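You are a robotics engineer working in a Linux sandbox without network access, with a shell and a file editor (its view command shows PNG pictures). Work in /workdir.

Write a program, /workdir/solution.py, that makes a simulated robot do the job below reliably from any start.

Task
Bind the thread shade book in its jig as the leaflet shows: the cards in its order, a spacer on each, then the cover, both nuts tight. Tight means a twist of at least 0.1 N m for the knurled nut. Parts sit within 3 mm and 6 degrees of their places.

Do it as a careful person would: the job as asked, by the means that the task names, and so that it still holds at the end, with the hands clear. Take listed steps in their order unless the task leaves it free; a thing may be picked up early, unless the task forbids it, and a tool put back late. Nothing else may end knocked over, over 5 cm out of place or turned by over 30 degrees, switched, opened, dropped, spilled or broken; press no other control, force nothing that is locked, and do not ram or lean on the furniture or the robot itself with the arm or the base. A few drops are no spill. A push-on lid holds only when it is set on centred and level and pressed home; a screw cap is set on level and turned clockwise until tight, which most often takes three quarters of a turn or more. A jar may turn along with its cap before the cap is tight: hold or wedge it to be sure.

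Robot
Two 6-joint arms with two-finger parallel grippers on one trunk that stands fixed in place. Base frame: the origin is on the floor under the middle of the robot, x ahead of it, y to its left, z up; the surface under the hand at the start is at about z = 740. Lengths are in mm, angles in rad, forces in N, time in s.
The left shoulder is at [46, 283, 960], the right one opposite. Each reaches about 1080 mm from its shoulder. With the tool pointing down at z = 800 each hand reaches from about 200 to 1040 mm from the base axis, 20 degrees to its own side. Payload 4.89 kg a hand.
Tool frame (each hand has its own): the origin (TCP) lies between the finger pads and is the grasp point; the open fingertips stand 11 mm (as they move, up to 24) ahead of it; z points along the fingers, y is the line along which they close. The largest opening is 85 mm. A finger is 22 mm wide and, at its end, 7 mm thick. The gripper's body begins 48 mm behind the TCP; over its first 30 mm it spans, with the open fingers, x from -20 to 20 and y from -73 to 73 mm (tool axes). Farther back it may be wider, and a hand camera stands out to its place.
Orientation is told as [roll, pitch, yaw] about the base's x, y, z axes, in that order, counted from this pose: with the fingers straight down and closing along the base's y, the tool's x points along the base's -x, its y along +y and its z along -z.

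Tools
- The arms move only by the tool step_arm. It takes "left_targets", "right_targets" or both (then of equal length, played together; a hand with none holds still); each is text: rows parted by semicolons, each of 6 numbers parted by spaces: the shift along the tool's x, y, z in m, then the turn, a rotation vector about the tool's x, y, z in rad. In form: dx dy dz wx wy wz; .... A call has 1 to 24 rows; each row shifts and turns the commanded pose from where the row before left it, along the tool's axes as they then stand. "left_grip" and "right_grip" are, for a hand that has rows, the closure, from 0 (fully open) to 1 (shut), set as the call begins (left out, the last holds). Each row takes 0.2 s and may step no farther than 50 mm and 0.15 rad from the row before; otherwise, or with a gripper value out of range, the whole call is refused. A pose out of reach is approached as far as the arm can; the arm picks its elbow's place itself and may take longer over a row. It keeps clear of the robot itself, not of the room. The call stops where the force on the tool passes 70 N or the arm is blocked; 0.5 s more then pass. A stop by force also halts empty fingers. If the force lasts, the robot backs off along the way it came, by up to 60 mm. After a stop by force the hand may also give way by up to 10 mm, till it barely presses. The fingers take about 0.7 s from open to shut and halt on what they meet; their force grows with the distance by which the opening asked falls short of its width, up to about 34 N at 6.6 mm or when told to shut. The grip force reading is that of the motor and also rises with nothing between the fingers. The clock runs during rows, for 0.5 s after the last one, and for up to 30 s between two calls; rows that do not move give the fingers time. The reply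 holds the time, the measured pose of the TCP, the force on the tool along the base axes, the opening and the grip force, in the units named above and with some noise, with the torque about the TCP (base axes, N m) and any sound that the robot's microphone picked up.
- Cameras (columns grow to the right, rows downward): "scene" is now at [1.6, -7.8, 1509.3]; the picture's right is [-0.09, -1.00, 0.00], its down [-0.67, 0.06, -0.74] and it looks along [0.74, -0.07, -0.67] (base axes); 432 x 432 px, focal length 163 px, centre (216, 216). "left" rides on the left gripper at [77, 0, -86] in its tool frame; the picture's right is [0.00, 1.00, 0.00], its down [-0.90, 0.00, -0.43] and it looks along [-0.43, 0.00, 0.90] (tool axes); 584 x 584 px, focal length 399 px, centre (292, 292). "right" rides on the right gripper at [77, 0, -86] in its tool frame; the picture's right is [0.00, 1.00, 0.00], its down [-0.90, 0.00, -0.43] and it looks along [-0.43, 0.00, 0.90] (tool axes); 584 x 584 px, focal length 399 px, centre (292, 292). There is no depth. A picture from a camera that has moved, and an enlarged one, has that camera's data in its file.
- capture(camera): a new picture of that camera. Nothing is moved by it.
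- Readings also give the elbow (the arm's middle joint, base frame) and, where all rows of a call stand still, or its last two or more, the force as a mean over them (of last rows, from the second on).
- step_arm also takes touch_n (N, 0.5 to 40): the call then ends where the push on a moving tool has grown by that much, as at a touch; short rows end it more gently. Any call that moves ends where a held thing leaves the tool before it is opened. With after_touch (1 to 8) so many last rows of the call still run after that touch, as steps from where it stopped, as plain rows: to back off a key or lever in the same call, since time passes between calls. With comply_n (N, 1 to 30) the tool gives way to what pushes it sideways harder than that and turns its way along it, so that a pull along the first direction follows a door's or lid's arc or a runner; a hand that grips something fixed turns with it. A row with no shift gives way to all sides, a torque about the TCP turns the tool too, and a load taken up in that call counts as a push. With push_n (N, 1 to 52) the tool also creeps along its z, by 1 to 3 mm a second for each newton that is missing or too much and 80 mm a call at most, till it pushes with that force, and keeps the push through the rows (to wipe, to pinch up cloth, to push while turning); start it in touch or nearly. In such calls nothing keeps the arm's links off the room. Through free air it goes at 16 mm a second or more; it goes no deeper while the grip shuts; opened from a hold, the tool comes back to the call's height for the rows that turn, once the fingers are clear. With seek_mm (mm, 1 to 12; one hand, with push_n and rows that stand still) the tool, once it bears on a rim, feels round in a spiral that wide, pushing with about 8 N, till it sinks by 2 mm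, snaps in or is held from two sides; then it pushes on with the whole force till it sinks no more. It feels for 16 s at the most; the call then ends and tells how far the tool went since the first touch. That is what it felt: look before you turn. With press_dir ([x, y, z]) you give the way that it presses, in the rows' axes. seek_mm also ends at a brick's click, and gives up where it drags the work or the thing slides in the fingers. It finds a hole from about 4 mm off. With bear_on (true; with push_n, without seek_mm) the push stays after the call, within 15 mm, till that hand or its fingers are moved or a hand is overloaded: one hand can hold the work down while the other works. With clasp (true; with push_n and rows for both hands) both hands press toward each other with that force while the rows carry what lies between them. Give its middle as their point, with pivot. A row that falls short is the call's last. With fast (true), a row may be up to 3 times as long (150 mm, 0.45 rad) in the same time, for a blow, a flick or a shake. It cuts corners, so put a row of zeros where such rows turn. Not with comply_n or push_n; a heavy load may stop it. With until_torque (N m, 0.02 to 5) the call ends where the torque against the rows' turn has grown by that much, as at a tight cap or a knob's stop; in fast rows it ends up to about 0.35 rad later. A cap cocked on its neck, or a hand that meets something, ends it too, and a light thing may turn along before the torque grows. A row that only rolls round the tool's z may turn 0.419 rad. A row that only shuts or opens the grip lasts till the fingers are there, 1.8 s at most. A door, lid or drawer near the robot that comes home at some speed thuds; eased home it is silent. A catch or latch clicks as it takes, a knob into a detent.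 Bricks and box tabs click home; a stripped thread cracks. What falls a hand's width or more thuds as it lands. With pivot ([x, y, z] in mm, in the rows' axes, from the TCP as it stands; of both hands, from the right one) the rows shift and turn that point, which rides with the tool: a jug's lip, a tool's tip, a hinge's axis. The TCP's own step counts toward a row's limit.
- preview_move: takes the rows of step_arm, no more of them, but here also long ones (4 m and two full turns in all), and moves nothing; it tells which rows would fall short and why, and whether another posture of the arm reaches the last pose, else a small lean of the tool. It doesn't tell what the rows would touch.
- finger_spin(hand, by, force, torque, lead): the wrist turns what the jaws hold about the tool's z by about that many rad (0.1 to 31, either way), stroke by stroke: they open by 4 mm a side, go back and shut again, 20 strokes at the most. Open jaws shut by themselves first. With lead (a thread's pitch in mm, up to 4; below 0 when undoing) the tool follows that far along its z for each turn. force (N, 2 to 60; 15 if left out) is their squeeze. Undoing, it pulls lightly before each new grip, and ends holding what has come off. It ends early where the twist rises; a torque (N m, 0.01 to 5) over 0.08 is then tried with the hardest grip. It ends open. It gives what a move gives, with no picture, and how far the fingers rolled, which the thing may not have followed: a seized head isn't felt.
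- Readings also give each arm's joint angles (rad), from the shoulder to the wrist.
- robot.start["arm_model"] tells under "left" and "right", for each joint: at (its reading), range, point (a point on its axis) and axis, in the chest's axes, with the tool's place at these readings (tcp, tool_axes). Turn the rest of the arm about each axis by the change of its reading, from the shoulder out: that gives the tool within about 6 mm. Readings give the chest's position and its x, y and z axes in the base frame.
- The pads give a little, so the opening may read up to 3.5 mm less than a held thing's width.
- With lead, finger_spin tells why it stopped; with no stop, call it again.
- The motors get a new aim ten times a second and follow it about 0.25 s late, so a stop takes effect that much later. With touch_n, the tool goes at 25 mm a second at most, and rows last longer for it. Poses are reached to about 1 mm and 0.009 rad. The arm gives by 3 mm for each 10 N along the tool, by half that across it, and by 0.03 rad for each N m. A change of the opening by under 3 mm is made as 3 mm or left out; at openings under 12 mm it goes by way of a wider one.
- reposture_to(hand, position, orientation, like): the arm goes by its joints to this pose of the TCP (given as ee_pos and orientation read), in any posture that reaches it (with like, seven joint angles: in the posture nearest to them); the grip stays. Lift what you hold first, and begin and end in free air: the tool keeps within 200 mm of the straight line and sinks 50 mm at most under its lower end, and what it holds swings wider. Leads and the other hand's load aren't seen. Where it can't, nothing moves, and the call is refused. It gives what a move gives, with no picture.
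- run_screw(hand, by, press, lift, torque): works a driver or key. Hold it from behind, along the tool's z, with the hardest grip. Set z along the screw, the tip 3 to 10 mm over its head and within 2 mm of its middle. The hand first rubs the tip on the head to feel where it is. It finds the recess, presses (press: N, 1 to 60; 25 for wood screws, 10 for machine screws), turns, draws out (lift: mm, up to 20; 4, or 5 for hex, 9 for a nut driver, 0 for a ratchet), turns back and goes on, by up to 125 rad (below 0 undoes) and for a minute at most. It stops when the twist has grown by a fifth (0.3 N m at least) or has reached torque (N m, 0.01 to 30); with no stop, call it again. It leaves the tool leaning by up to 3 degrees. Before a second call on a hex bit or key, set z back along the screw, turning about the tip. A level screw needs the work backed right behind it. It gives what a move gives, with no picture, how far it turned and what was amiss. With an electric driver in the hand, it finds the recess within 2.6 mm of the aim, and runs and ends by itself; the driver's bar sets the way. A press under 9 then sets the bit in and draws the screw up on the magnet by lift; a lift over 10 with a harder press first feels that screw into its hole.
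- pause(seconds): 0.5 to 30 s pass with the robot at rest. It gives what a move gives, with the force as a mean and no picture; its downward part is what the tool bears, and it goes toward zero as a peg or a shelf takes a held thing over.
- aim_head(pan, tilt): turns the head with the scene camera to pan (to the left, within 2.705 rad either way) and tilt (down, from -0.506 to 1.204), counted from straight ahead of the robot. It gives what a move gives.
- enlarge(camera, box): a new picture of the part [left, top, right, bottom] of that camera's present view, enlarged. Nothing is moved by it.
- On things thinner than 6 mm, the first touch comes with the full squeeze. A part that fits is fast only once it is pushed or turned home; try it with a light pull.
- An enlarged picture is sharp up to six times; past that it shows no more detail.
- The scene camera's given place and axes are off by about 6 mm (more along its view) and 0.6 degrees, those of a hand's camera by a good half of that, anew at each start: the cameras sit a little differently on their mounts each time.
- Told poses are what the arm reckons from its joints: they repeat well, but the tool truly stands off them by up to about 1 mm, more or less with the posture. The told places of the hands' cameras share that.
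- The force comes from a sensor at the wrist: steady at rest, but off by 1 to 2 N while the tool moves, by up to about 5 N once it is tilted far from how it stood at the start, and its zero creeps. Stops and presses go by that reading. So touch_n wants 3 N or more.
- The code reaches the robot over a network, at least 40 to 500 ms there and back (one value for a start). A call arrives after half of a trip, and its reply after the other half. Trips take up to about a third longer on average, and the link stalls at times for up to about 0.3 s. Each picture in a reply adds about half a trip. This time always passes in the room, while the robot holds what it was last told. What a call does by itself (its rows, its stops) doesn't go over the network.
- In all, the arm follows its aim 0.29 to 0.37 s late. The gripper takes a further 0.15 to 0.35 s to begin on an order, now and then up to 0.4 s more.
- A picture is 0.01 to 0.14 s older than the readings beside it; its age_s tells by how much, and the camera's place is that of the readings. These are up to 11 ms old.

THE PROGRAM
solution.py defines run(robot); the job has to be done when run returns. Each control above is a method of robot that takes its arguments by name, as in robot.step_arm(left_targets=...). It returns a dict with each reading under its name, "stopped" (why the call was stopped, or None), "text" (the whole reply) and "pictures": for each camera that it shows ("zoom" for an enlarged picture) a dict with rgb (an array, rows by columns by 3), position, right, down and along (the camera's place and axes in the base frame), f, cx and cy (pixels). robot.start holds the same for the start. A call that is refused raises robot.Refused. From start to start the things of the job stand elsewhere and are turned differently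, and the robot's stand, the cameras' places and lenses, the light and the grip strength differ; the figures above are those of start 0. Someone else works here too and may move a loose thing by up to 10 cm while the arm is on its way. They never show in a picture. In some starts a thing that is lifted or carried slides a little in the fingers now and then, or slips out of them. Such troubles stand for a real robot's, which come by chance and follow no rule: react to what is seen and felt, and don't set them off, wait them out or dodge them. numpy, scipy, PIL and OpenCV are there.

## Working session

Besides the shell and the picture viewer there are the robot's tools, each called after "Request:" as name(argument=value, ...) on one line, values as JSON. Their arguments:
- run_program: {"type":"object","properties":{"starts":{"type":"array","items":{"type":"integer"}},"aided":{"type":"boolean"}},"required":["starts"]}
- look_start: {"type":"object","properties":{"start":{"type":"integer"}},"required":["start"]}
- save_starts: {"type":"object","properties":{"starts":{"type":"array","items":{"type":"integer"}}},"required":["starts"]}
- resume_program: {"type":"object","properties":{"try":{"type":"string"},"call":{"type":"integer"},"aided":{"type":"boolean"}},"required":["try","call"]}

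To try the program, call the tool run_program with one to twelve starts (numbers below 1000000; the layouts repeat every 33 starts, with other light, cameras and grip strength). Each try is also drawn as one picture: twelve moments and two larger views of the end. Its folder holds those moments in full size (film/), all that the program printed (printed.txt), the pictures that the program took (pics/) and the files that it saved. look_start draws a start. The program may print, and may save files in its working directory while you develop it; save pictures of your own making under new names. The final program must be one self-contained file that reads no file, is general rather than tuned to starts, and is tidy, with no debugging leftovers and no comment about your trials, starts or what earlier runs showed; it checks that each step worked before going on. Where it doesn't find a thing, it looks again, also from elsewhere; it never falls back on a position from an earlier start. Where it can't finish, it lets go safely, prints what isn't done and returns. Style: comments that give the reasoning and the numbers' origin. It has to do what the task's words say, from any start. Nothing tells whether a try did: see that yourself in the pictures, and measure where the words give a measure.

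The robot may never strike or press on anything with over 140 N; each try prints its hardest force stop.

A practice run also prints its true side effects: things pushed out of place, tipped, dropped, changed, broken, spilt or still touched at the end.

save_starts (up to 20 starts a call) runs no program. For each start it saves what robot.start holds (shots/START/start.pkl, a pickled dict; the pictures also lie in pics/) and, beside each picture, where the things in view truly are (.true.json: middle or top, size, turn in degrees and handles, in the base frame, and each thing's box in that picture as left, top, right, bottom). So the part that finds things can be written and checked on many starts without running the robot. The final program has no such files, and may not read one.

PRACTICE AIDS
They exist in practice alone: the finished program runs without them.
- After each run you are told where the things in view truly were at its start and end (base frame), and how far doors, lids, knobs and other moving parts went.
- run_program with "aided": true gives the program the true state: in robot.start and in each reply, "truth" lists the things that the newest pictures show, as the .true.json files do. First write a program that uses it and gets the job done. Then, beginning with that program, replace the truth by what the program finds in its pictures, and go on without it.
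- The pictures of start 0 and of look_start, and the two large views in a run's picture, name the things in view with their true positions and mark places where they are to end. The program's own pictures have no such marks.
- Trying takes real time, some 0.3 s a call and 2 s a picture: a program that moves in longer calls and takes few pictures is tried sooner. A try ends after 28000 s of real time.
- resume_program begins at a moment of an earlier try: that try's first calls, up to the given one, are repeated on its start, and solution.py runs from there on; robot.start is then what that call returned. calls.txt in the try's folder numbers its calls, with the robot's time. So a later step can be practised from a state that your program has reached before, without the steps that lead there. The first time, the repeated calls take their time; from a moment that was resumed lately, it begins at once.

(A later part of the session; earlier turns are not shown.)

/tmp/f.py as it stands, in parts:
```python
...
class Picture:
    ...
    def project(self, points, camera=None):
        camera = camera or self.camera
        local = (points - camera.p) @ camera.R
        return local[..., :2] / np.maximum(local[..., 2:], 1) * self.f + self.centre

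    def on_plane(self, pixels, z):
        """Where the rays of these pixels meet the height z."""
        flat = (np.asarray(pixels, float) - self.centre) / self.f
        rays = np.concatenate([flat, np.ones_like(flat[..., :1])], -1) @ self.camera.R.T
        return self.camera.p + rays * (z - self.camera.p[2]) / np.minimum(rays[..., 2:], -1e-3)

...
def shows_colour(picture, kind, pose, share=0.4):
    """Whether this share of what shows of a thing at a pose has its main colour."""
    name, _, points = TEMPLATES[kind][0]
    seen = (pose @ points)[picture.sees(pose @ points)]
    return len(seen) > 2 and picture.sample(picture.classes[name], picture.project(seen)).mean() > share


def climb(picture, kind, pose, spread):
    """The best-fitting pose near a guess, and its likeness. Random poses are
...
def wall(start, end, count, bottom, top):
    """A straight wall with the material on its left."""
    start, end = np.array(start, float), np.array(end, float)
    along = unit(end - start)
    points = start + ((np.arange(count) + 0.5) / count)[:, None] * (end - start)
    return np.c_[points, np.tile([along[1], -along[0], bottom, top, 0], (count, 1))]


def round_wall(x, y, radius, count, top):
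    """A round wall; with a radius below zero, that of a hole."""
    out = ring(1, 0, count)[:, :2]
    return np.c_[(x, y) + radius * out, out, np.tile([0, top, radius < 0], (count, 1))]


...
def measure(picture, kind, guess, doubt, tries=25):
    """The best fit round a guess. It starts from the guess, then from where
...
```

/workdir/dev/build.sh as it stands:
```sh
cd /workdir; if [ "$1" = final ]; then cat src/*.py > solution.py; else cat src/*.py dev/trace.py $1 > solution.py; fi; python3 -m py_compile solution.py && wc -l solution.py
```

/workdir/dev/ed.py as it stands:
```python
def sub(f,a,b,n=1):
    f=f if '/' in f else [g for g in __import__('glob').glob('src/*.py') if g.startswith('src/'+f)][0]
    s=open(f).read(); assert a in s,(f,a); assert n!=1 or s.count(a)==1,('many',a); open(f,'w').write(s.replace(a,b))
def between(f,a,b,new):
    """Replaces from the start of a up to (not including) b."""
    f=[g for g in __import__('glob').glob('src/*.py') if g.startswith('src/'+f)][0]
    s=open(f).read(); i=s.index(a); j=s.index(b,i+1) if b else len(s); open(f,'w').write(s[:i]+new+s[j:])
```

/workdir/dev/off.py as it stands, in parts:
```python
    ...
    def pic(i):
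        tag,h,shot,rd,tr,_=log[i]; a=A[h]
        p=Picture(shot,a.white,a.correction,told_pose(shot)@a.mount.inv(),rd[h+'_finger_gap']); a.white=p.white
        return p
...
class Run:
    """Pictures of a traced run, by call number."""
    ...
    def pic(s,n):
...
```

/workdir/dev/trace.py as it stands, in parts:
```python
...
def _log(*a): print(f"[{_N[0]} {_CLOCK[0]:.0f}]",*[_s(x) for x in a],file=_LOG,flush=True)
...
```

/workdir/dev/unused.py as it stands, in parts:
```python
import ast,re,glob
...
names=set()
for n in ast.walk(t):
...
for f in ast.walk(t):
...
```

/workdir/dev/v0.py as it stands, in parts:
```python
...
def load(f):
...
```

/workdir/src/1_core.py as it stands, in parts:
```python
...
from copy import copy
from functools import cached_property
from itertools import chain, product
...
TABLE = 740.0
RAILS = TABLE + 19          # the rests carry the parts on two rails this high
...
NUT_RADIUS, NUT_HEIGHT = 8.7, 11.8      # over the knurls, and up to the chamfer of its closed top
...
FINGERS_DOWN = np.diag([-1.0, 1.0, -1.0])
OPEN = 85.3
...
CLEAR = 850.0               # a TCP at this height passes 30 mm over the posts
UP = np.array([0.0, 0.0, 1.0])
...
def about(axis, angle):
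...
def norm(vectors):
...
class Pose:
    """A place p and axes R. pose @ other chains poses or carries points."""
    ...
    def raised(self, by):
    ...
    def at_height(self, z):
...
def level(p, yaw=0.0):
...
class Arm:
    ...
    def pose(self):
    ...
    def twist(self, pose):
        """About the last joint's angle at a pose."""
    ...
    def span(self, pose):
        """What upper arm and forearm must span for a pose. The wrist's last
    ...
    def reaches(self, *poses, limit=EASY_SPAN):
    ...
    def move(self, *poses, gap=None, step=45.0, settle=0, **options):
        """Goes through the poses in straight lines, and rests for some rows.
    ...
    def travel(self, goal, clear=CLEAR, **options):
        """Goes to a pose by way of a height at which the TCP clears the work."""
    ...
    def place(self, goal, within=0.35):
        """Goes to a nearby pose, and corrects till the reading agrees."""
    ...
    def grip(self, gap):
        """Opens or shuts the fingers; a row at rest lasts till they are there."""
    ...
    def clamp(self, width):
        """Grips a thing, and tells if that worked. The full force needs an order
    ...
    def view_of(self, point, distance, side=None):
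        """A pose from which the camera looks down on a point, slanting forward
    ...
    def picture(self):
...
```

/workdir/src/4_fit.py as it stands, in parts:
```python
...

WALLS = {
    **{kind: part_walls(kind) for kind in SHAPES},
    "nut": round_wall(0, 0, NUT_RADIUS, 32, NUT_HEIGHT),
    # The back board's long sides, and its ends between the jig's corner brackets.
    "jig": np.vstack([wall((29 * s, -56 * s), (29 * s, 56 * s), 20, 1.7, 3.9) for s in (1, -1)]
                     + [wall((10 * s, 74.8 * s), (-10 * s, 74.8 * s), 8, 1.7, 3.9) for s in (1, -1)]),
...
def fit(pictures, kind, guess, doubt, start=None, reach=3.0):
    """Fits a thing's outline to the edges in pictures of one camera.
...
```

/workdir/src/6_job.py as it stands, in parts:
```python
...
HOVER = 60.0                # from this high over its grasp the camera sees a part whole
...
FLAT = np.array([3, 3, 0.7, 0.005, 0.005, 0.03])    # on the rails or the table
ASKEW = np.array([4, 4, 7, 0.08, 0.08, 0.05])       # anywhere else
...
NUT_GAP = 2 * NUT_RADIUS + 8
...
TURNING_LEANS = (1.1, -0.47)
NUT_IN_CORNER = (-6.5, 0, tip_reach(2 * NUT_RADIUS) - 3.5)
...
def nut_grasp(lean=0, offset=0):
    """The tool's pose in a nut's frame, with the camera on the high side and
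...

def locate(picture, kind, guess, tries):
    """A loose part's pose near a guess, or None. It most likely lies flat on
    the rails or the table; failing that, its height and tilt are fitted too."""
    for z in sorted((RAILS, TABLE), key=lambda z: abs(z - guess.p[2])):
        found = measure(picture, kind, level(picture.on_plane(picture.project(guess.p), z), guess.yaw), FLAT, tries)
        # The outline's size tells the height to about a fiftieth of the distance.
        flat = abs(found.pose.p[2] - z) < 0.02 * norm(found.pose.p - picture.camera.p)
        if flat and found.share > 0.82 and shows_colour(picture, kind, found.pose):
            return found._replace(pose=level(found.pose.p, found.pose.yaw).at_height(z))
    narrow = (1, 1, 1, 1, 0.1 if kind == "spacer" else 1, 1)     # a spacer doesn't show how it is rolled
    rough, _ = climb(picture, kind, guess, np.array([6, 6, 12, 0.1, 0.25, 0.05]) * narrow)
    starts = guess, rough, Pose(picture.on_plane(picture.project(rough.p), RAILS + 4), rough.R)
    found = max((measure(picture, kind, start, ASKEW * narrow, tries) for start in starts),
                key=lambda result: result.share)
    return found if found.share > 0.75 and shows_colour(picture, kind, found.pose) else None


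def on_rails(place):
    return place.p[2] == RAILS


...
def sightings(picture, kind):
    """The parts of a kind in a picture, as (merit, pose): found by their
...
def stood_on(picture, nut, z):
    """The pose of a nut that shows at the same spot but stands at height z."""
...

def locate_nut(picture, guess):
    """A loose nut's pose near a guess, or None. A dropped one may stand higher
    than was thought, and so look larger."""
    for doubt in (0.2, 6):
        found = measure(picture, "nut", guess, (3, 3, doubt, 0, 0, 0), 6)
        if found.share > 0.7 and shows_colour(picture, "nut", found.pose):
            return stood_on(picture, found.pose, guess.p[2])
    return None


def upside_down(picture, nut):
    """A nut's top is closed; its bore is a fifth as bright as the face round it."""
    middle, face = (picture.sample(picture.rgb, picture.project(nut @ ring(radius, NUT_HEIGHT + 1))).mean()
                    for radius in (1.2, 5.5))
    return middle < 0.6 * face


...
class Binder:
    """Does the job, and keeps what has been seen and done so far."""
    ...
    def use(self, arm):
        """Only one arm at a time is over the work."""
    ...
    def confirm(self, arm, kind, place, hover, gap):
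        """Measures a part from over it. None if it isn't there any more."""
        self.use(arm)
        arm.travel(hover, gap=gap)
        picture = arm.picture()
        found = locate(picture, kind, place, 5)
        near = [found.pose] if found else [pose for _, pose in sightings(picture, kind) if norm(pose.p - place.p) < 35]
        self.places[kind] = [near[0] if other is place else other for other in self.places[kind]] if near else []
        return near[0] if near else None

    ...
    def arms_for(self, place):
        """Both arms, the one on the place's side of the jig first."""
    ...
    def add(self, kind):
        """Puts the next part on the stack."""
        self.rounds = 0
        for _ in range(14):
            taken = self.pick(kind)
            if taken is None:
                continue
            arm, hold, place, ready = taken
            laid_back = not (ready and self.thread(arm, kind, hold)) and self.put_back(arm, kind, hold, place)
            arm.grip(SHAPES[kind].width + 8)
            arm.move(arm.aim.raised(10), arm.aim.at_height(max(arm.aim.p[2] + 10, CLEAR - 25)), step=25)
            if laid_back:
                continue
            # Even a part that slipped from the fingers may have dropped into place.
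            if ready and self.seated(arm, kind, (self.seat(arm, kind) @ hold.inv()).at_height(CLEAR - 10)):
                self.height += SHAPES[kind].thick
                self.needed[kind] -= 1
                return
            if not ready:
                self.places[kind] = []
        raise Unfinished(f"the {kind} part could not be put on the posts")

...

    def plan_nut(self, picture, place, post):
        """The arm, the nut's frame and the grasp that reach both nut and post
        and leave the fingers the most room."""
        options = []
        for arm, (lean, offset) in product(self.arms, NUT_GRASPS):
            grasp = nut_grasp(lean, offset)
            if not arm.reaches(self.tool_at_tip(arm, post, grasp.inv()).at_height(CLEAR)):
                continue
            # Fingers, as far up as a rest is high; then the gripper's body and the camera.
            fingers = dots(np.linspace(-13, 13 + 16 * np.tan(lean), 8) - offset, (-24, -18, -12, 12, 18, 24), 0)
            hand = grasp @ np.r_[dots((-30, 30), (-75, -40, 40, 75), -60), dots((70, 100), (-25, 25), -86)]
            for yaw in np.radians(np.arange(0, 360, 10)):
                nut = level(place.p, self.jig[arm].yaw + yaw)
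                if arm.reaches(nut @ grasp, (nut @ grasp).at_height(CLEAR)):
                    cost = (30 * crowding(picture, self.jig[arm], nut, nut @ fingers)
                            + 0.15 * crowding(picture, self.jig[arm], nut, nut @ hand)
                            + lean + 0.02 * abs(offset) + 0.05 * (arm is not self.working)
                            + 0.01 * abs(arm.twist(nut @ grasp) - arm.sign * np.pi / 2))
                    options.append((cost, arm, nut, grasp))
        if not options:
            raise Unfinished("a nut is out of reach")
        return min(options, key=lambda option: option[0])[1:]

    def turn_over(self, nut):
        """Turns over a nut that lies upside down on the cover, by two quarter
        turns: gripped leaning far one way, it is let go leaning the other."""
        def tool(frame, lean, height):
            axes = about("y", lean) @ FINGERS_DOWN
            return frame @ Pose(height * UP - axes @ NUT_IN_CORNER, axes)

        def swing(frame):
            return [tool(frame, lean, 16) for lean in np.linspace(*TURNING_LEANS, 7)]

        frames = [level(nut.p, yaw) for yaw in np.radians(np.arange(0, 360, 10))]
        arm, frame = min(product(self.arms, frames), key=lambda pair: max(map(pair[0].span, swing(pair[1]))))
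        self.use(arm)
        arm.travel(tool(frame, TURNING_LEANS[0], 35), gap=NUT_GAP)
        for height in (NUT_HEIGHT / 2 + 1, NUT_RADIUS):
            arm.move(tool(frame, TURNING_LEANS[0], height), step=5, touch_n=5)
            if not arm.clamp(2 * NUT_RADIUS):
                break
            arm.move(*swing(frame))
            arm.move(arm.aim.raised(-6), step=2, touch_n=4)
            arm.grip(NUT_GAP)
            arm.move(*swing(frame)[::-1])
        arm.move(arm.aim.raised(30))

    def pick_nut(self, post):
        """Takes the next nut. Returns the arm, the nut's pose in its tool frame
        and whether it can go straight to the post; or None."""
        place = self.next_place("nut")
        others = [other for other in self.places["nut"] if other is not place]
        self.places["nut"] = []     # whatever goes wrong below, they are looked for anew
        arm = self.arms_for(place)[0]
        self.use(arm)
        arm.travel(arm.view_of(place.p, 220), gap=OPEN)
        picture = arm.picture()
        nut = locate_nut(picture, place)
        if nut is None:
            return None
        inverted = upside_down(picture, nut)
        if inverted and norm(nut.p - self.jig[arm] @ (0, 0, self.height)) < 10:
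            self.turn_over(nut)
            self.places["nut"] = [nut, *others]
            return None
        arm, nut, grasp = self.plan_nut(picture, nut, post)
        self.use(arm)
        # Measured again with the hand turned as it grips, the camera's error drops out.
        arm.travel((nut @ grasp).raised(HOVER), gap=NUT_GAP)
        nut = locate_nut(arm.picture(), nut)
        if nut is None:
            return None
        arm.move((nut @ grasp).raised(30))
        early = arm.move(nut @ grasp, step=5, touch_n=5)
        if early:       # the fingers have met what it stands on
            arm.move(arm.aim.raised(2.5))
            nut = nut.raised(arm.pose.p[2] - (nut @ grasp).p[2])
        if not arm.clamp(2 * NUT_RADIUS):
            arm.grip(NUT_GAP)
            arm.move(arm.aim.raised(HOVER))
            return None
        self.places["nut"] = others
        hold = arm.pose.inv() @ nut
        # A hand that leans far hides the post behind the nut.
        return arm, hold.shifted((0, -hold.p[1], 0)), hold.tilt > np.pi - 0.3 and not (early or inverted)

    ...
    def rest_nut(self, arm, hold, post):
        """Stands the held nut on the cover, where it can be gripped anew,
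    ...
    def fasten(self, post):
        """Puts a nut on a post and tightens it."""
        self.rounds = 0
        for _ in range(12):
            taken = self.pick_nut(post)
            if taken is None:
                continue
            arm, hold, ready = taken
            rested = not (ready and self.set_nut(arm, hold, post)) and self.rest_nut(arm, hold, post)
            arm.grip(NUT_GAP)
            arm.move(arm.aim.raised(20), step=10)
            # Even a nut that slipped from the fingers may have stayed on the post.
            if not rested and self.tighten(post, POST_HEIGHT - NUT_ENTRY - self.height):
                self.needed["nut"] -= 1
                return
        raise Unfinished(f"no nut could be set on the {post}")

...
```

View /tmp/m.png

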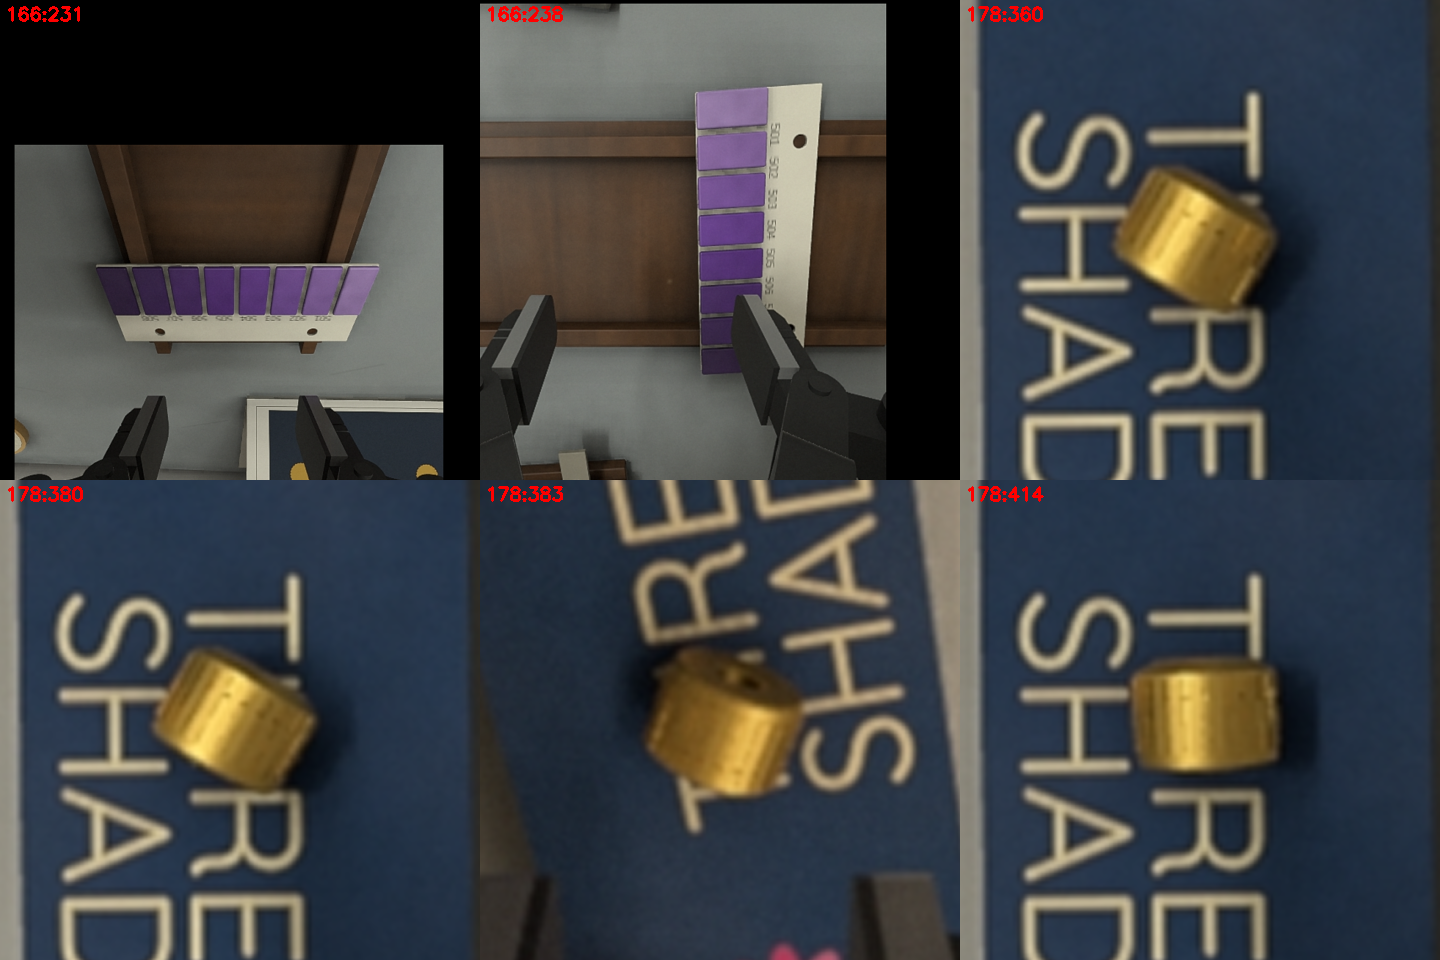

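```bash
cd /workdir && cp -r src dev/src_031 && python3 - <<'E'
exec(open('dev/ed.py').read())
between('6','def locate(picture','def on_rails','''def locate_flat(picture, kind, guess, tries):
    """A part's pose near a guess if it lies flat on the rails or the table; else None."""
    for z in sorted((RAILS, TABLE), key=lambda z: abs(z - guess.p[2])):
        found = measure(picture, kind, level(picture.on_plane(picture.project(guess.p), z), guess.yaw), FLAT, tries)
        # The outline's size tells the height to about a fiftieth of the distance.
        flat = abs(found.pose.p[2] - z) < 0.02 * norm(found.pose.p - picture.camera.p)
        if flat and found.share > 0.82 and shows_colour(picture, kind, found.pose):
            return found._replace(pose=level(found.pose.p, found.pose.yaw).at_height(z))
    return None


def locate(picture, kind, guess, tries):
    """A loose part's pose near a guess, or None. It most likely lies flat;
    failing that, its height and tilt are fitted too."""
    found = locate_flat(picture, kind, guess, tries)
    if found:
        return found
    narrow = (1, 1, 1, 1, 0.1 if kind == "spacer" else 1, 1)     # a spacer doesn't show how it is rolled
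    rough, _ = climb(picture, kind, guess, np.array([6, 6, 12, 0.1, 0.25, 0.05]) * narrow)
    starts = guess, rough, Pose(picture.on_plane(picture.project(rough.p), RAILS + 4), rough.R)
    found = max((measure(picture, kind, start, ASKEW * narrow, tries) for start in starts),
                key=lambda result: result.share)
    if found.share < 0.75 or not shows_colour(picture, kind, found.pose):
        return None
    # It may be flat after all, only far from the guess.
    return locate_flat(picture, kind, found.pose, tries) or found


''')
sub('4','''WALLS = {
''','''def lying_nut_walls():
    """A nut on its side, with its axis along x: its flanks and its two round faces."""
    flanks = [wall((5 * s, NUT_RADIUS * s), (-5 * s, NUT_RADIUS * s), 8, NUT_RADIUS, NUT_RADIUS) for s in (1, -1)]
    faces = np.vstack([wall((NUT_HEIGHT / 2 * s, -7 * s), (NUT_HEIGHT / 2 * s, 7 * s), 10, NUT_RADIUS, NUT_RADIUS)
                       for s in (1, -1)])
    faces[:, 4:6] += np.outer(np.sqrt(NUT_RADIUS ** 2 - faces[:, 1] ** 2), (-1, 1))
    return np.vstack([*flanks, faces])


WALLS = {
''')
sub('4','''    "nut": round_wall(0, 0, NUT_RADIUS, 32, NUT_HEIGHT),
''','''    "nut": round_wall(0, 0, NUT_RADIUS, 32, NUT_HEIGHT),
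    "lying nut": lying_nut_walls(),
''')
E
cat > /tmp/a.py <<'E'
exec(open('dev/off.py').read())
R=Run('031_start166'); p=R.pic(238); f=locate(p,'purple',level((939.2,-183,759),.103),5); print(f.pose.p,f.pose.yaw,f.pose.tilt,f.share)
import re
def cases(run):
    R=Run(run); T=open(R.dir+'/trace.txt').read(); seen=set()
    for n,d in R.by.items():
        for kind,g,D,r,sh in d['fits']:
            if kind=='nut' and D[0]==3 and n not in seen: seen.add(n); yield R,n,Pose(*g)
for run in ['031_start178','031_start176','031_start187','031_start192','030_start135']:
    for R,n,g in cases(run):
        p=R.pic(n); t=time.time()
        up=measure(p,'nut',g,(3,3,.2,0,0,0),6)
        ly=max((fit([p],'lying nut',level(up.pose.p,y),np.array([3,3,.2,0,0,.3])) for y in np.arange(0,np.pi,np.pi/8)),key=lambda r:r.share)
        print(run[-3:],n,g.p,'dist %.0f'%norm(p.camera.p-g.p),'up %.2f lying %.2f'%(up.share,ly.share),ly.pose.p-g.p,'%.2f'%ly.pose.yaw,'%.1fs'%(time.time()-t))
E
timeout 500 python3 /tmp/a.py
```

```text
[ 997.23 -175.    759.  ] 0.1639730545053687 1.4901161193847656e-08 0.9369517543859649
178 303 [679.32 194.99 740.  ] dist 224 up 1.00 lying 0.61 [-1.07 -1.56  0.26] 1.14 1.1s
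178 305 [678.48 193.8  740.  ] dist 195 up 0.95 lying 0.77 [-0.14 -1.04  0.01] 1.39 1.1s
178 331 [942.79 536.62 740.  ] dist 225 up 1.00 lying 0.73 [ 0.38 -0.1  -0.11] 0.12 1.0s
178 333 [941.49 536.41 740.  ] dist 196 up 0.89 lying 0.77 [-0.78  0.57 -0.  ] 1.22 1.1s
178 344 [810.48 128.54 782.66] dist 215 up 1.00 lying 0.72 [0.05 0.99 0.4 ] 2.75 1.1s
178 360 [810.48 128.54 782.66] dist 216 up 0.62 lying 0.97 [-0.55 -0.92  0.03] 1.03 1.9s
178 380 [810.28 126.92 782.66] dist 217 up 0.72 lying 0.75 [ 1.71 -0.81 -0.17] 1.03 1.9s
178 383 [811.69 126.06 782.66] dist 195 up 0.79 lying 0.85 [-2.04  0.26 -0.09] 1.12 1.8s
178 414 [811.43 128.45 782.75] dist 217 up 0.56 lying 1.00 [ 0.24 -0.44 -0.05] 1.61 1.7s
178 434 [810.93 128.55 783.42] dist 217 up 0.69 lying 0.94 [ 0.54 -0.53 -0.04] 1.60 1.7s
178 454 [811.74 128.42 782.75] dist 217 up 0.56 lying 0.97 [-0.01 -0.26 -0.03] 1.58 1.7s
178 457 [812.9  127.85 782.75] dist 195 up 0.63 lying 0.96 [-1.91 -1.29  0.06] 1.62 1.7s
178 488 [811.45 128.48 782.83] dist 215 up 0.59 lying 0.97 [ 0.06 -0.03 -0.03] 1.62 1.8s
178 491 [810.11 127.13 782.83] dist 195 up 0.68 lying 0.73 [-0.27 -6.07  0.01] 2.02 1.8s
178 522 [811.51 128.26 782.89] dist 215 up 0.59 lying 0.89 [-0.23  0.93  0.15] 1.53 1.7s
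178 541 [811.53 128.99 782.89] dist 224 up 0.69 lying 0.97 [-0.43 -0.69  0.11] 1.56 1.7s
178 560 [811.46 128.1  782.89] dist 216 up 0.62 lying 0.97 [-0.1   1.08  0.09] 1.55 1.8s
178 579 [811.11 129.46 782.89] dist 224 up 0.66 lying 0.89 [ 4.39 -1.    0.01] 1.55 1.8s
178 581 [813.31 129.46 782.89] dist 195 up 0.79 lying 0.96 [-2.85 -1.55 -0.04] 1.64 1.7s
178 612 [811.38 128.4  783.  ] dist 215 up 0.66 lying 1.00 [0.44 0.12 0.06] 1.58 1.7s
178 632 [811.89 128.18 783.  ] dist 216 up 0.62 lying 1.00 [ 0.03  0.3  -0.02] 1.59 1.8s
176 319 [804.95 527.24 740.  ] dist 218 up 1.00 lying 0.67 [ 0.57 -3.24  0.17] 0.44 1.2s
176 321 [805.99 524.17 740.  ] dist 188 up 0.94 lying 0.81 [-0.87  1.21  0.18] 1.37 1.1s
176 348 [977.71 548.81 740.  ] dist 219 up 0.90 lying 0.77 [ 1.59 -2.59 -0.08] 2.02 1.1s
176 350 [978.08 547.49 740.  ] dist 196 up 1.00 lying 0.81 [-0.43  0.51  0.08] 1.83 1.1s
176 361 [812.3  180.07 782.54] dist 216 up 0.97 lying 0.67 [-0.89  0.39  0.31] 0.59 1.1s
176 381 [812.3  180.07 782.54] dist 216 up 0.97 lying 0.58 [-1.81  0.84 -0.14] 2.85 1.1s
176 401 [811.6  180.28 782.54] dist 216 up 0.97 lying 0.75 [-0.93 -1.31  0.27] 0.79 1.1s
176 404 [810.94 179.23 782.54] dist 188 up 0.89 lying 0.81 [ 0.89 -0.84  0.03] 1.54 1.1s
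187 324 [830.73 316.24 740.  ] dist 231 up 1.00 lying 0.67 [-3.75 -2.46  0.12] 0.94 1.3s
187 327 [827.55 314.46 740.  ] dist 198 up 0.94 lying 0.85 [ 0.1   0.99 -0.01] 1.42 1.1s
187 354 [635.29 360.71 740.  ] dist 232 up 1.00 lying 0.72 [-3.64 -5.07  0.12] 2.80 1.3s
187 356 [632.6  355.51 740.  ] dist 205 up 0.95 lying 0.81 [ 0.62 -0.17  0.1 ] 2.59 1.1s
187 382 [622.2  342.84 740.  ] dist 232 up 0.94 lying 0.47 [-3.34 -5.6  -0.46] -0.11 1.2s
187 384 [618.82 337.55 740.  ] dist 205 up 0.79 lying 0.73 [-0.75  0.23 -0.08] 0.22 1.7s
187 395 [810.94 -20.15 782.97] dist 227 up 0.91 lying 0.58 [-1.27 -0.83 -0.26] 0.00 1.1s
187 413 [809.65 -20.35 782.97] dist 228 up 1.00 lying 0.64 [0.62 1.91 0.16] 0.49 1.1s
187 415 [810.27 -18.68 782.97] dist 197 up 1.00 lying 0.85 [-0.73  1.36 -0.  ] 1.77 1.1s
192 353 [630.22 332.88 740.  ] dist 220 up 1.00 lying 0.75 [-2.07 -4.55  0.26] 2.73 1.2s
192 355 [627.93 328.31 740.  ] dist 190 up 1.00 lying 0.81 [-0.55 -0.76 -0.  ] 1.48 1.1s
192 384 [852.75 465.91 740.  ] dist 220 up 1.00 lying 0.67 [-3.94 -3.22  0.07] 1.26 1.3s
192 386 [848.97 463.28 740.  ] dist 189 up 1.00 lying 0.77 [-0.49 -0.47 -0.02] 1.45 1.1s
192 411 [906.37 395.36 740.  ] dist 220 up 1.00 lying 0.69 [-2.16 -1.56  0.1 ] 2.29 1.2s
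192 413 [904.1  393.91 740.  ] dist 189 up 1.00 lying 0.92 [-0.05 -0.06  0.  ] 2.59 1.1s
192 423 [810.53  81.29 782.54] dist 220 up 0.97 lying 0.75 [-0.44 -0.1   0.17] 0.40 1.1s
192 441 [810.53  81.29 782.54] dist 220 up 0.94 lying 0.47 [-0.38  0.65 -0.28] 1.89 1.1s
192 459 [810.07  81.53 782.54] dist 220 up 1.00 lying 0.69 [-0.62 -0.73  0.11] 0.80 1.1s
192 461 [809.77  81.14 782.54] dist 189 up 1.00 lying 0.85 [-0.06 -1.2   0.03] 1.52 1.0s
135 20 [943.93 333.08 740.  ] dist 222 up 1.00 lying 0.64 [-0.95 -0.11 -0.04] 2.40 1.0s
135 22 [943.06 332.89 740.  ] dist 193 up 0.95 lying 0.81 [1.22 0.4  0.  ] -0.24 1.1s
135 34 [810.66 575.51 740.  ] dist 223 up 1.00 lying 0.67 [-0.88 -1.29  0.11] 0.42 1.1s
135 36 [809.77 574.37 740.  ] dist 193 up 1.00 lying 0.81 [-0.67  1.05  0.01] 0.96 1.1s
135 66 [944.81 333.14 740.  ] dist 222 up 1.00 lying 0.64 [-0.86  0.32  0.04] 0.89 1.1s
135 68 [944.07 333.5  740.  ] dist 192 up 0.95 lying 0.88 [ 0.38 -0.53 -0.05] 2.35 1.1s
135 94 [810.91 575.21 740.  ] dist 222 up 1.00 lying 0.67 [-1.1  -0.74  0.07] 0.30 1.1s
135 96 [809.85 574.57 740.  ] dist 193 up 1.00 lying 0.81 [ 0.3  -0.82  0.  ] 1.96 1.1s
135 126 [811.39 576.48 740.  ] dist 223 up 1.00 lying 0.67 [-1.06 -1.66  0.04] 1.48 1.1s
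135 128 [810.48 575.21 740.  ] dist 193 up 1.00 lying 0.81 [ 0.43 -0.61  0.02] 1.96 1.1s
135 157 [831.76 110.55 782.35] dist 231 up 1.00 lying 0.72 [-1.65 -0.96  0.35] 1.26 1.1s
135 160 [830.07 109.42 782.35] dist 192 up 1.00 lying 0.85 [ 3.24  0.99 -0.04] 0.00 1.0s
```

```bash
cd /workdir && python3 - <<'E'
exec(open('dev/ed.py').read())
between('6','def locate_nut(','def upside_down','''def locate_nut(picture, guess):
    """A loose nut's pose near a guess, or None, and whether it lies on its side.
    A dropped one may also stand higher than was thought, and so look larger."""
    found, lying = measure(picture, "nut", guess, (3, 3, 0.2, 0, 0, 0), 6), False
    if found.share < 0.85:
        sideways = [fit([picture], "lying nut", level(found.pose.p, yaw), np.array([3, 3, 0.2, 0, 0, 0.3]))
                    for yaw in np.arange(8) * np.pi / 8]
        found = max(found, measure(picture, "nut", guess, (3, 3, 6, 0, 0, 0), 6), *sideways,
                    key=lambda result: result.share)
        lying = any(found is result for result in sideways)
    if found.share < 0.7 or not shows_colour(picture, "nut", found.pose):
        return None, False
    return stood_on(picture, found.pose, guess.p[2]), lying


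''')
sub('6','''    def plan_nut(self, picture, place, post):
        """The arm, the nut's frame and the grasp that reach both nut and post
        and leave the fingers the most room."""
''','''    def plan_nut(self, picture, frames, post):
        """The arm, the grasp and that one of a nut's frames which reach both
        nut and post and leave the fingers the most room."""
''')
sub('6','''            for yaw in np.radians(np.arange(0, 360, 10)):
                nut = level(place.p, self.jig[arm].yaw + yaw)
                if arm.reaches''','''            for nut in frames:
                if arm.reaches''')
sub('6','options.append((cost, arm, nut, grasp))','options.append((cost, arm, grasp, nut))')
between('6','    def turn_over(','    def pick_nut','''    def turn_nut(self, frames, middle):
        """Gives a nut on the cover a quarter turn: gripped at its middle's
        height leaning far one way, it is let go leaning the other."""
        def tool(frame, lean, height):
            axes = about("y", lean) @ FINGERS_DOWN
            return frame @ Pose(height * UP - axes @ NUT_IN_CORNER, axes)

        def swing(frame):
            return [tool(frame, lean, 16) for lean in np.linspace(*TURNING_LEANS, 7)]

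        arm, frame = min(product(self.arms, frames), key=lambda pair: max(map(pair[0].span, swing(pair[1]))))
        self.use(arm)
        arm.travel(tool(frame, TURNING_LEANS[0], 35), gap=NUT_GAP)
        # Tilted this far, the force sensor errs by 5 N.
        arm.move(tool(frame, TURNING_LEANS[0], middle), step=5, touch_n=10)
        if arm.clamp(2 * NUT_RADIUS) and not arm.move(*swing(frame)):
            arm.move(arm.aim.raised(-6), step=2, touch_n=6)
        arm.grip(NUT_GAP)
        arm.move(arm.aim.raised(30))

''')
between('6','        nut = locate_nut(picture, place)','        arm.move((nut @ grasp).raised(30))','''        nut, lying = locate_nut(picture, place)
        if nut is None:
            return None
        # One that lies on its side is gripped across its axis.
        frames = [level(nut.p, yaw) for yaw in (nut.yaw + np.array([0, np.pi]) if lying
                                                else self.jig[arm].yaw + np.radians(np.arange(0, 360, 10)))]
        toppled = lying or upside_down(picture, nut)
        if toppled and norm(nut.p - self.jig[arm] @ (0, 0, self.height)) < 10:
            self.turn_nut(frames, NUT_RADIUS if lying else NUT_HEIGHT / 2 + 1)
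            self.places["nut"] = [nut, *others]
            return None
        arm, grasp, nut = self.plan_nut(picture, frames, post)
        self.use(arm)
        # Measured again with the hand turned as it grips, the camera's error drops out.
        arm.travel((nut @ grasp).raised(HOVER), gap=NUT_GAP)
        seen, _ = locate_nut(arm.picture(), nut)
        if seen is None:
            return None
        nut = Pose(seen.p, nut.R)
''')
sub('6','not (early or inverted)','not (early or toppled)')
sub('6','''        for _ in range(12):
            taken = self.pick_nut(post)''','''        for _ in range(14):
            taken = self.pick_nut(post)''')
sub('6','''        near = [found.pose] if found else [pose for _, pose in sightings(picture, kind) if norm(pose.p - place.p) < 35]
''','''        # Only spacers have their like, 50 mm apart.
        near = [found.pose] if found else [pose for _, pose in sightings(picture, kind)
                                           if kind != "spacer" or norm(pose.p - place.p) < 35]
''')
E
sed -i 's/^from functools/from functools/' src/1_core.py; sed -n '/def pick_nut/,/def set_nut/p' src/6_job.py; cat dev/t_plan.py; ls shots | head -50 | tr '\n' ' '
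```

```text
    def pick_nut(self, post):
        """Takes the next nut. Returns the arm, the nut's pose in its tool frame
        and whether it can go straight to the post; or None."""
        place = self.next_place("nut")
        others = [other for other in self.places["nut"] if other is not place]
        self.places["nut"] = []     # whatever goes wrong below, they are looked for anew
        arm = self.arms_for(place)[0]
        self.use(arm)
        arm.travel(arm.view_of(place.p, 220), gap=OPEN)
        picture = arm.picture()
        nut, lying = locate_nut(picture, place)
        if nut is None:
            return None
        # One that lies on its side is gripped across its axis.
        frames = [level(nut.p, yaw) for yaw in (nut.yaw + np.array([0, np.pi]) if lying
                                                else self.jig[arm].yaw + np.radians(np.arange(0, 360, 10)))]
        toppled = lying or upside_down(picture, nut)
        if toppled and norm(nut.p - self.jig[arm] @ (0, 0, self.height)) < 10:
            self.turn_nut(frames, NUT_RADIUS if lying else NUT_HEIGHT / 2 + 1)
            self.places["nut"] = [nut, *others]
            return None
        arm, grasp, nut = self.plan_nut(picture, frames, post)
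        self.use(arm)
        # Measured again with the hand turned as it grips, the camera's error drops out.
        arm.travel((nut @ grasp).raised(HOVER), gap=NUT_GAP)
        seen, _ = locate_nut(arm.picture(), nut)
        if seen is None:
            return None
        nut = Pose(seen.p, nut.R)
        arm.move((nut @ grasp).raised(30))
        early = arm.move(nut @ grasp, step=5, touch_n=5)
        if early:       # the fingers have met what it stands on
            arm.move(arm.aim.raised(2.5))
            nut = nut.raised(arm.pose.p[2] - (nut @ grasp).p[2])
        if not arm.clamp(2 * NUT_RADIUS):
            arm.grip(NUT_GAP)
            arm.move(arm.aim.raised(HOVER))
            return None
        self.places["nut"] = others
        hold = arm.pose.inv() @ nut
        # A hand that leans far hides the post behind the nut.
        return arm, hold.shifted((0, -hold.p[1], 0)), hold.tilt > np.pi - 0.3 and not (early or toppled)

    def set_nut(self, arm, hold, post):
exec(open('dev/off.py').read())
L=pickle.load(open('dev/layouts.pkl','rb'))
st=pickle.load(open('runs/008_start6/log.pkl','rb'))[2]
class R: start=st
for s,T in L.items():
    g=lambda n:[t for t in T if t['name']==n]
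    if not g('back board'): print(s,'no jig'); continue
    b=Binder(R); J=level([*g('back board')[0]['centre'][:2],PLATE]); b.jig={a:J for a in b.arms}
    msg=f"{s:2d} J{J.p[0]:.0f},{J.p[1]:4.0f} "
    for kind,h in (('red',4),('yellow',9),('purple',24),('cover',29),('spacer',26)):
        if not g(NAME[kind]): msg+=' no'+kind; continue
        b.height=h
        t=max(g(NAME[kind]),key=lambda t:t['centre'][0]); X=level([*t['centre'][:2],RAILS],np.radians(t['yaw']+90))
        if b.plan(kind,X): continue
        by=next((by for by in range(5,160,5) if b.plan(kind,X@Pose((4-by,0,0)))),None)
        arm=b.arms_for(X)[0]
        sp=[max(arm.span(X@hook_on(kind,l)[0]),arm.span((X@hook_on(kind,l)[0]).raised(HOVER))) for l in np.radians([15,25,35,45,55])]
        msg+=f" {kind[:3]}({X.p[0]:.0f},{X.p[1]:.0f}) by{by} "+('ok' if min(sp[:3])<=EASY_SPAN else '!!'+str(np.int32(sp)))
    print(msg)
0 1 10 11 12 13 14 15 16 17 18 19 2 20 21 22 23 24 25 26 27 28 29 3 30 31 32 33 34 35 36 37 38 39 4 5 6 7 8 9 
```

```bash
cd /workdir && cat > dev/x_flip.py <<'E'


# lays the second nut on its side, on the cover or where it came from
_fasten0=Binder.fasten
def _fasten(self,post):
    if post=='right post':
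        rng=np.random.default_rng(int(self.robot.start['left_ee_pos'][0]*10))
        for _ in range(3):
            taken=self.pick_nut(post)
            if taken: break
        if taken:
            arm,hold,ready=taken; origin=arm.pose@hold
            ok=self.rest_nut(arm,hold,post); arm.grip(NUT_GAP); arm.move(arm.aim.raised(20),step=10)
            if ok:
                place=self.places['nut'][0]; arm=self.arms_for(place)[0]; self.use(arm)
                arm.travel(arm.view_of(place.p,220),gap=OPEN); nut,_=locate_nut(arm.picture(),place)
                _log('  INJECT flip',nut)
                if nut is not None:
                    self.turn_nut([level(nut.p,y) for y in np.arange(0,6.2,.17)],7)
                    arm=self.arms_for(origin)[0]; self.use(arm)
                    arm.travel(arm.view_of(place.p,220),gap=OPEN); nut,lying=locate_nut(arm.picture(),place)
                    if lying and rng.random()<.7:
                        g=nut_grasp(); fr=min((level(nut.p,nut.yaw+k) for k in (0,np.pi)),key=lambda f:abs(arm.twist(f@g)))
                        goal=level(origin.p,origin.yaw+rng.choice([0,np.pi])+rng.uniform(-.3,.3)).at_height(TABLE+1.5)@g
                        if arm.reaches(goal,goal.at_height(CLEAR)):
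                            arm.travel((fr@g).raised(30),gap=NUT_GAP); arm.move(fr@g,step=5,touch_n=5); arm.clamp(17.4)
                            arm.travel(goal.raised(20)); arm.move(goal,step=5,touch_n=4); arm.grip(NUT_GAP); arm.move(arm.aim.raised(40))
                            self.places['nut']=[]; _log('  INJECT lying on table',goal)
    return _fasten0(self,post)
Binder.fasten=_fasten
_ud=upside_down
def upside_down(p,n):
    r=_ud(p,n); _log('  upside_down',r); return r
_ln=locate_nut
def locate_nut(p,n):
    r=_ln(p,n); _log('  locate_nut',p,r[0],'LYING' if r[1] else ''); return r
E
cat > /tmp/a.py <<'E'
exec(open('dev/off.py').read())
st=pickle.load(open('runs/008_start6/log.pkl','rb'))[2]
class R0: start=st
b=Binder(R0)
def tool(frame, lean, height):
    axes = about("y", lean) @ FINGERS_DOWN
    return frame @ Pose(height * UP - axes @ NUT_IN_CORNER, axes)
for x in (811,861):
  for y in (-20,30,80,130,180):
    print(x,y,[int(min(max(a.span(tool(level((x,y,782),yaw+k),l,16)) for l in np.linspace(*TURNING_LEANS,7)) for a in b.arms for k in (0,np.pi))) for yaw in np.arange(0,3.1,.4)])
for run,ns in (('031_start178',(303,360,380,383,414,491,579)),('031_start187',(382,384))):
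    R=Run(run)
    for n in ns:
        p=R.pic(n); g=Pose(*[f for f in p.fits if f[0]=='nut'][0][1]); r,l=locate_nut(p,g); print(n,r and (r.p,r.yaw),l)
E
python3 /tmp/a.py; sh dev/build.sh dev/x_flip.py
```

```text
811 -20 [1007, 854, 806, 792, 810, 776, 800, 845]
811 30 [1003, 835, 789, 761, 811, 791, 818, 864]
811 80 [916, 819, 774, 753, 783, 824, 838, 886]
811 130 [941, 805, 762, 729, 757, 800, 829, 910]
811 180 [958, 793, 753, 701, 733, 778, 809, 935]
861 -20 [1054, 900, 853, 832, 852, 825, 847, 891]
861 30 [1050, 882, 837, 807, 853, 833, 864, 910]
861 80 [960, 866, 823, 800, 826, 862, 884, 931]
861 130 [984, 853, 811, 768, 801, 845, 875, 953]
861 180 [1007, 842, 802, 751, 779, 824, 856, 978]
303 (array([678.48, 193.8 , 740.  ]), np.float64(-0.04999999999999998)) False
360 (array([809.94, 127.61, 782.66]), np.float64(1.029337969243734)) True
380 (array([811.99, 126.11, 782.66]), np.float64(1.0259074025248456)) True
383 (array([809.65, 126.27, 782.66]), np.float64(1.1173679264798304)) True
414 (array([811.66, 128.01, 782.75]), np.float64(1.6149840060900855)) True
491 (array([809.79, 125.74, 782.83]), np.float64(1.395714980708114)) False
579 (array([815.5 , 128.45, 782.89]), np.float64(1.5486370159660952)) True
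382 (array([618.82, 337.55, 740.  ]), np.float64(-0.04999999999999998)) False
384 (array([618.28, 337.86, 740.  ]), np.float64(2.779348068380175)) False
1687 solution.py
```

```bash
cd /workdir && python3 - <<'E'
exec(open('dev/ed.py').read())
between('6','        # One that lies on its side is gripped','        toppled =','''        # One on its side is gripped about across its axis; the pads square it up.
        yaws = (nut.yaw + np.add.outer((0, np.pi), (0, -0.3, 0.3)).ravel() if lying
                else self.jig[arm].yaw + np.radians(np.arange(0, 360, 10)))
        frames = [level(nut.p, yaw) for yaw in yaws]
''')
sub('6','''        arm.travel(tool(frame, TURNING_LEANS[0], 35), gap=NUT_GAP)
''','''        if arm.travel(tool(frame, TURNING_LEANS[0], 35), gap=NUT_GAP):
            return
''')
E
sh dev/build.sh dev/x_flip.py; python3 dev/unused.py
```

```text
1689 solution.py
['__matmul__']
```

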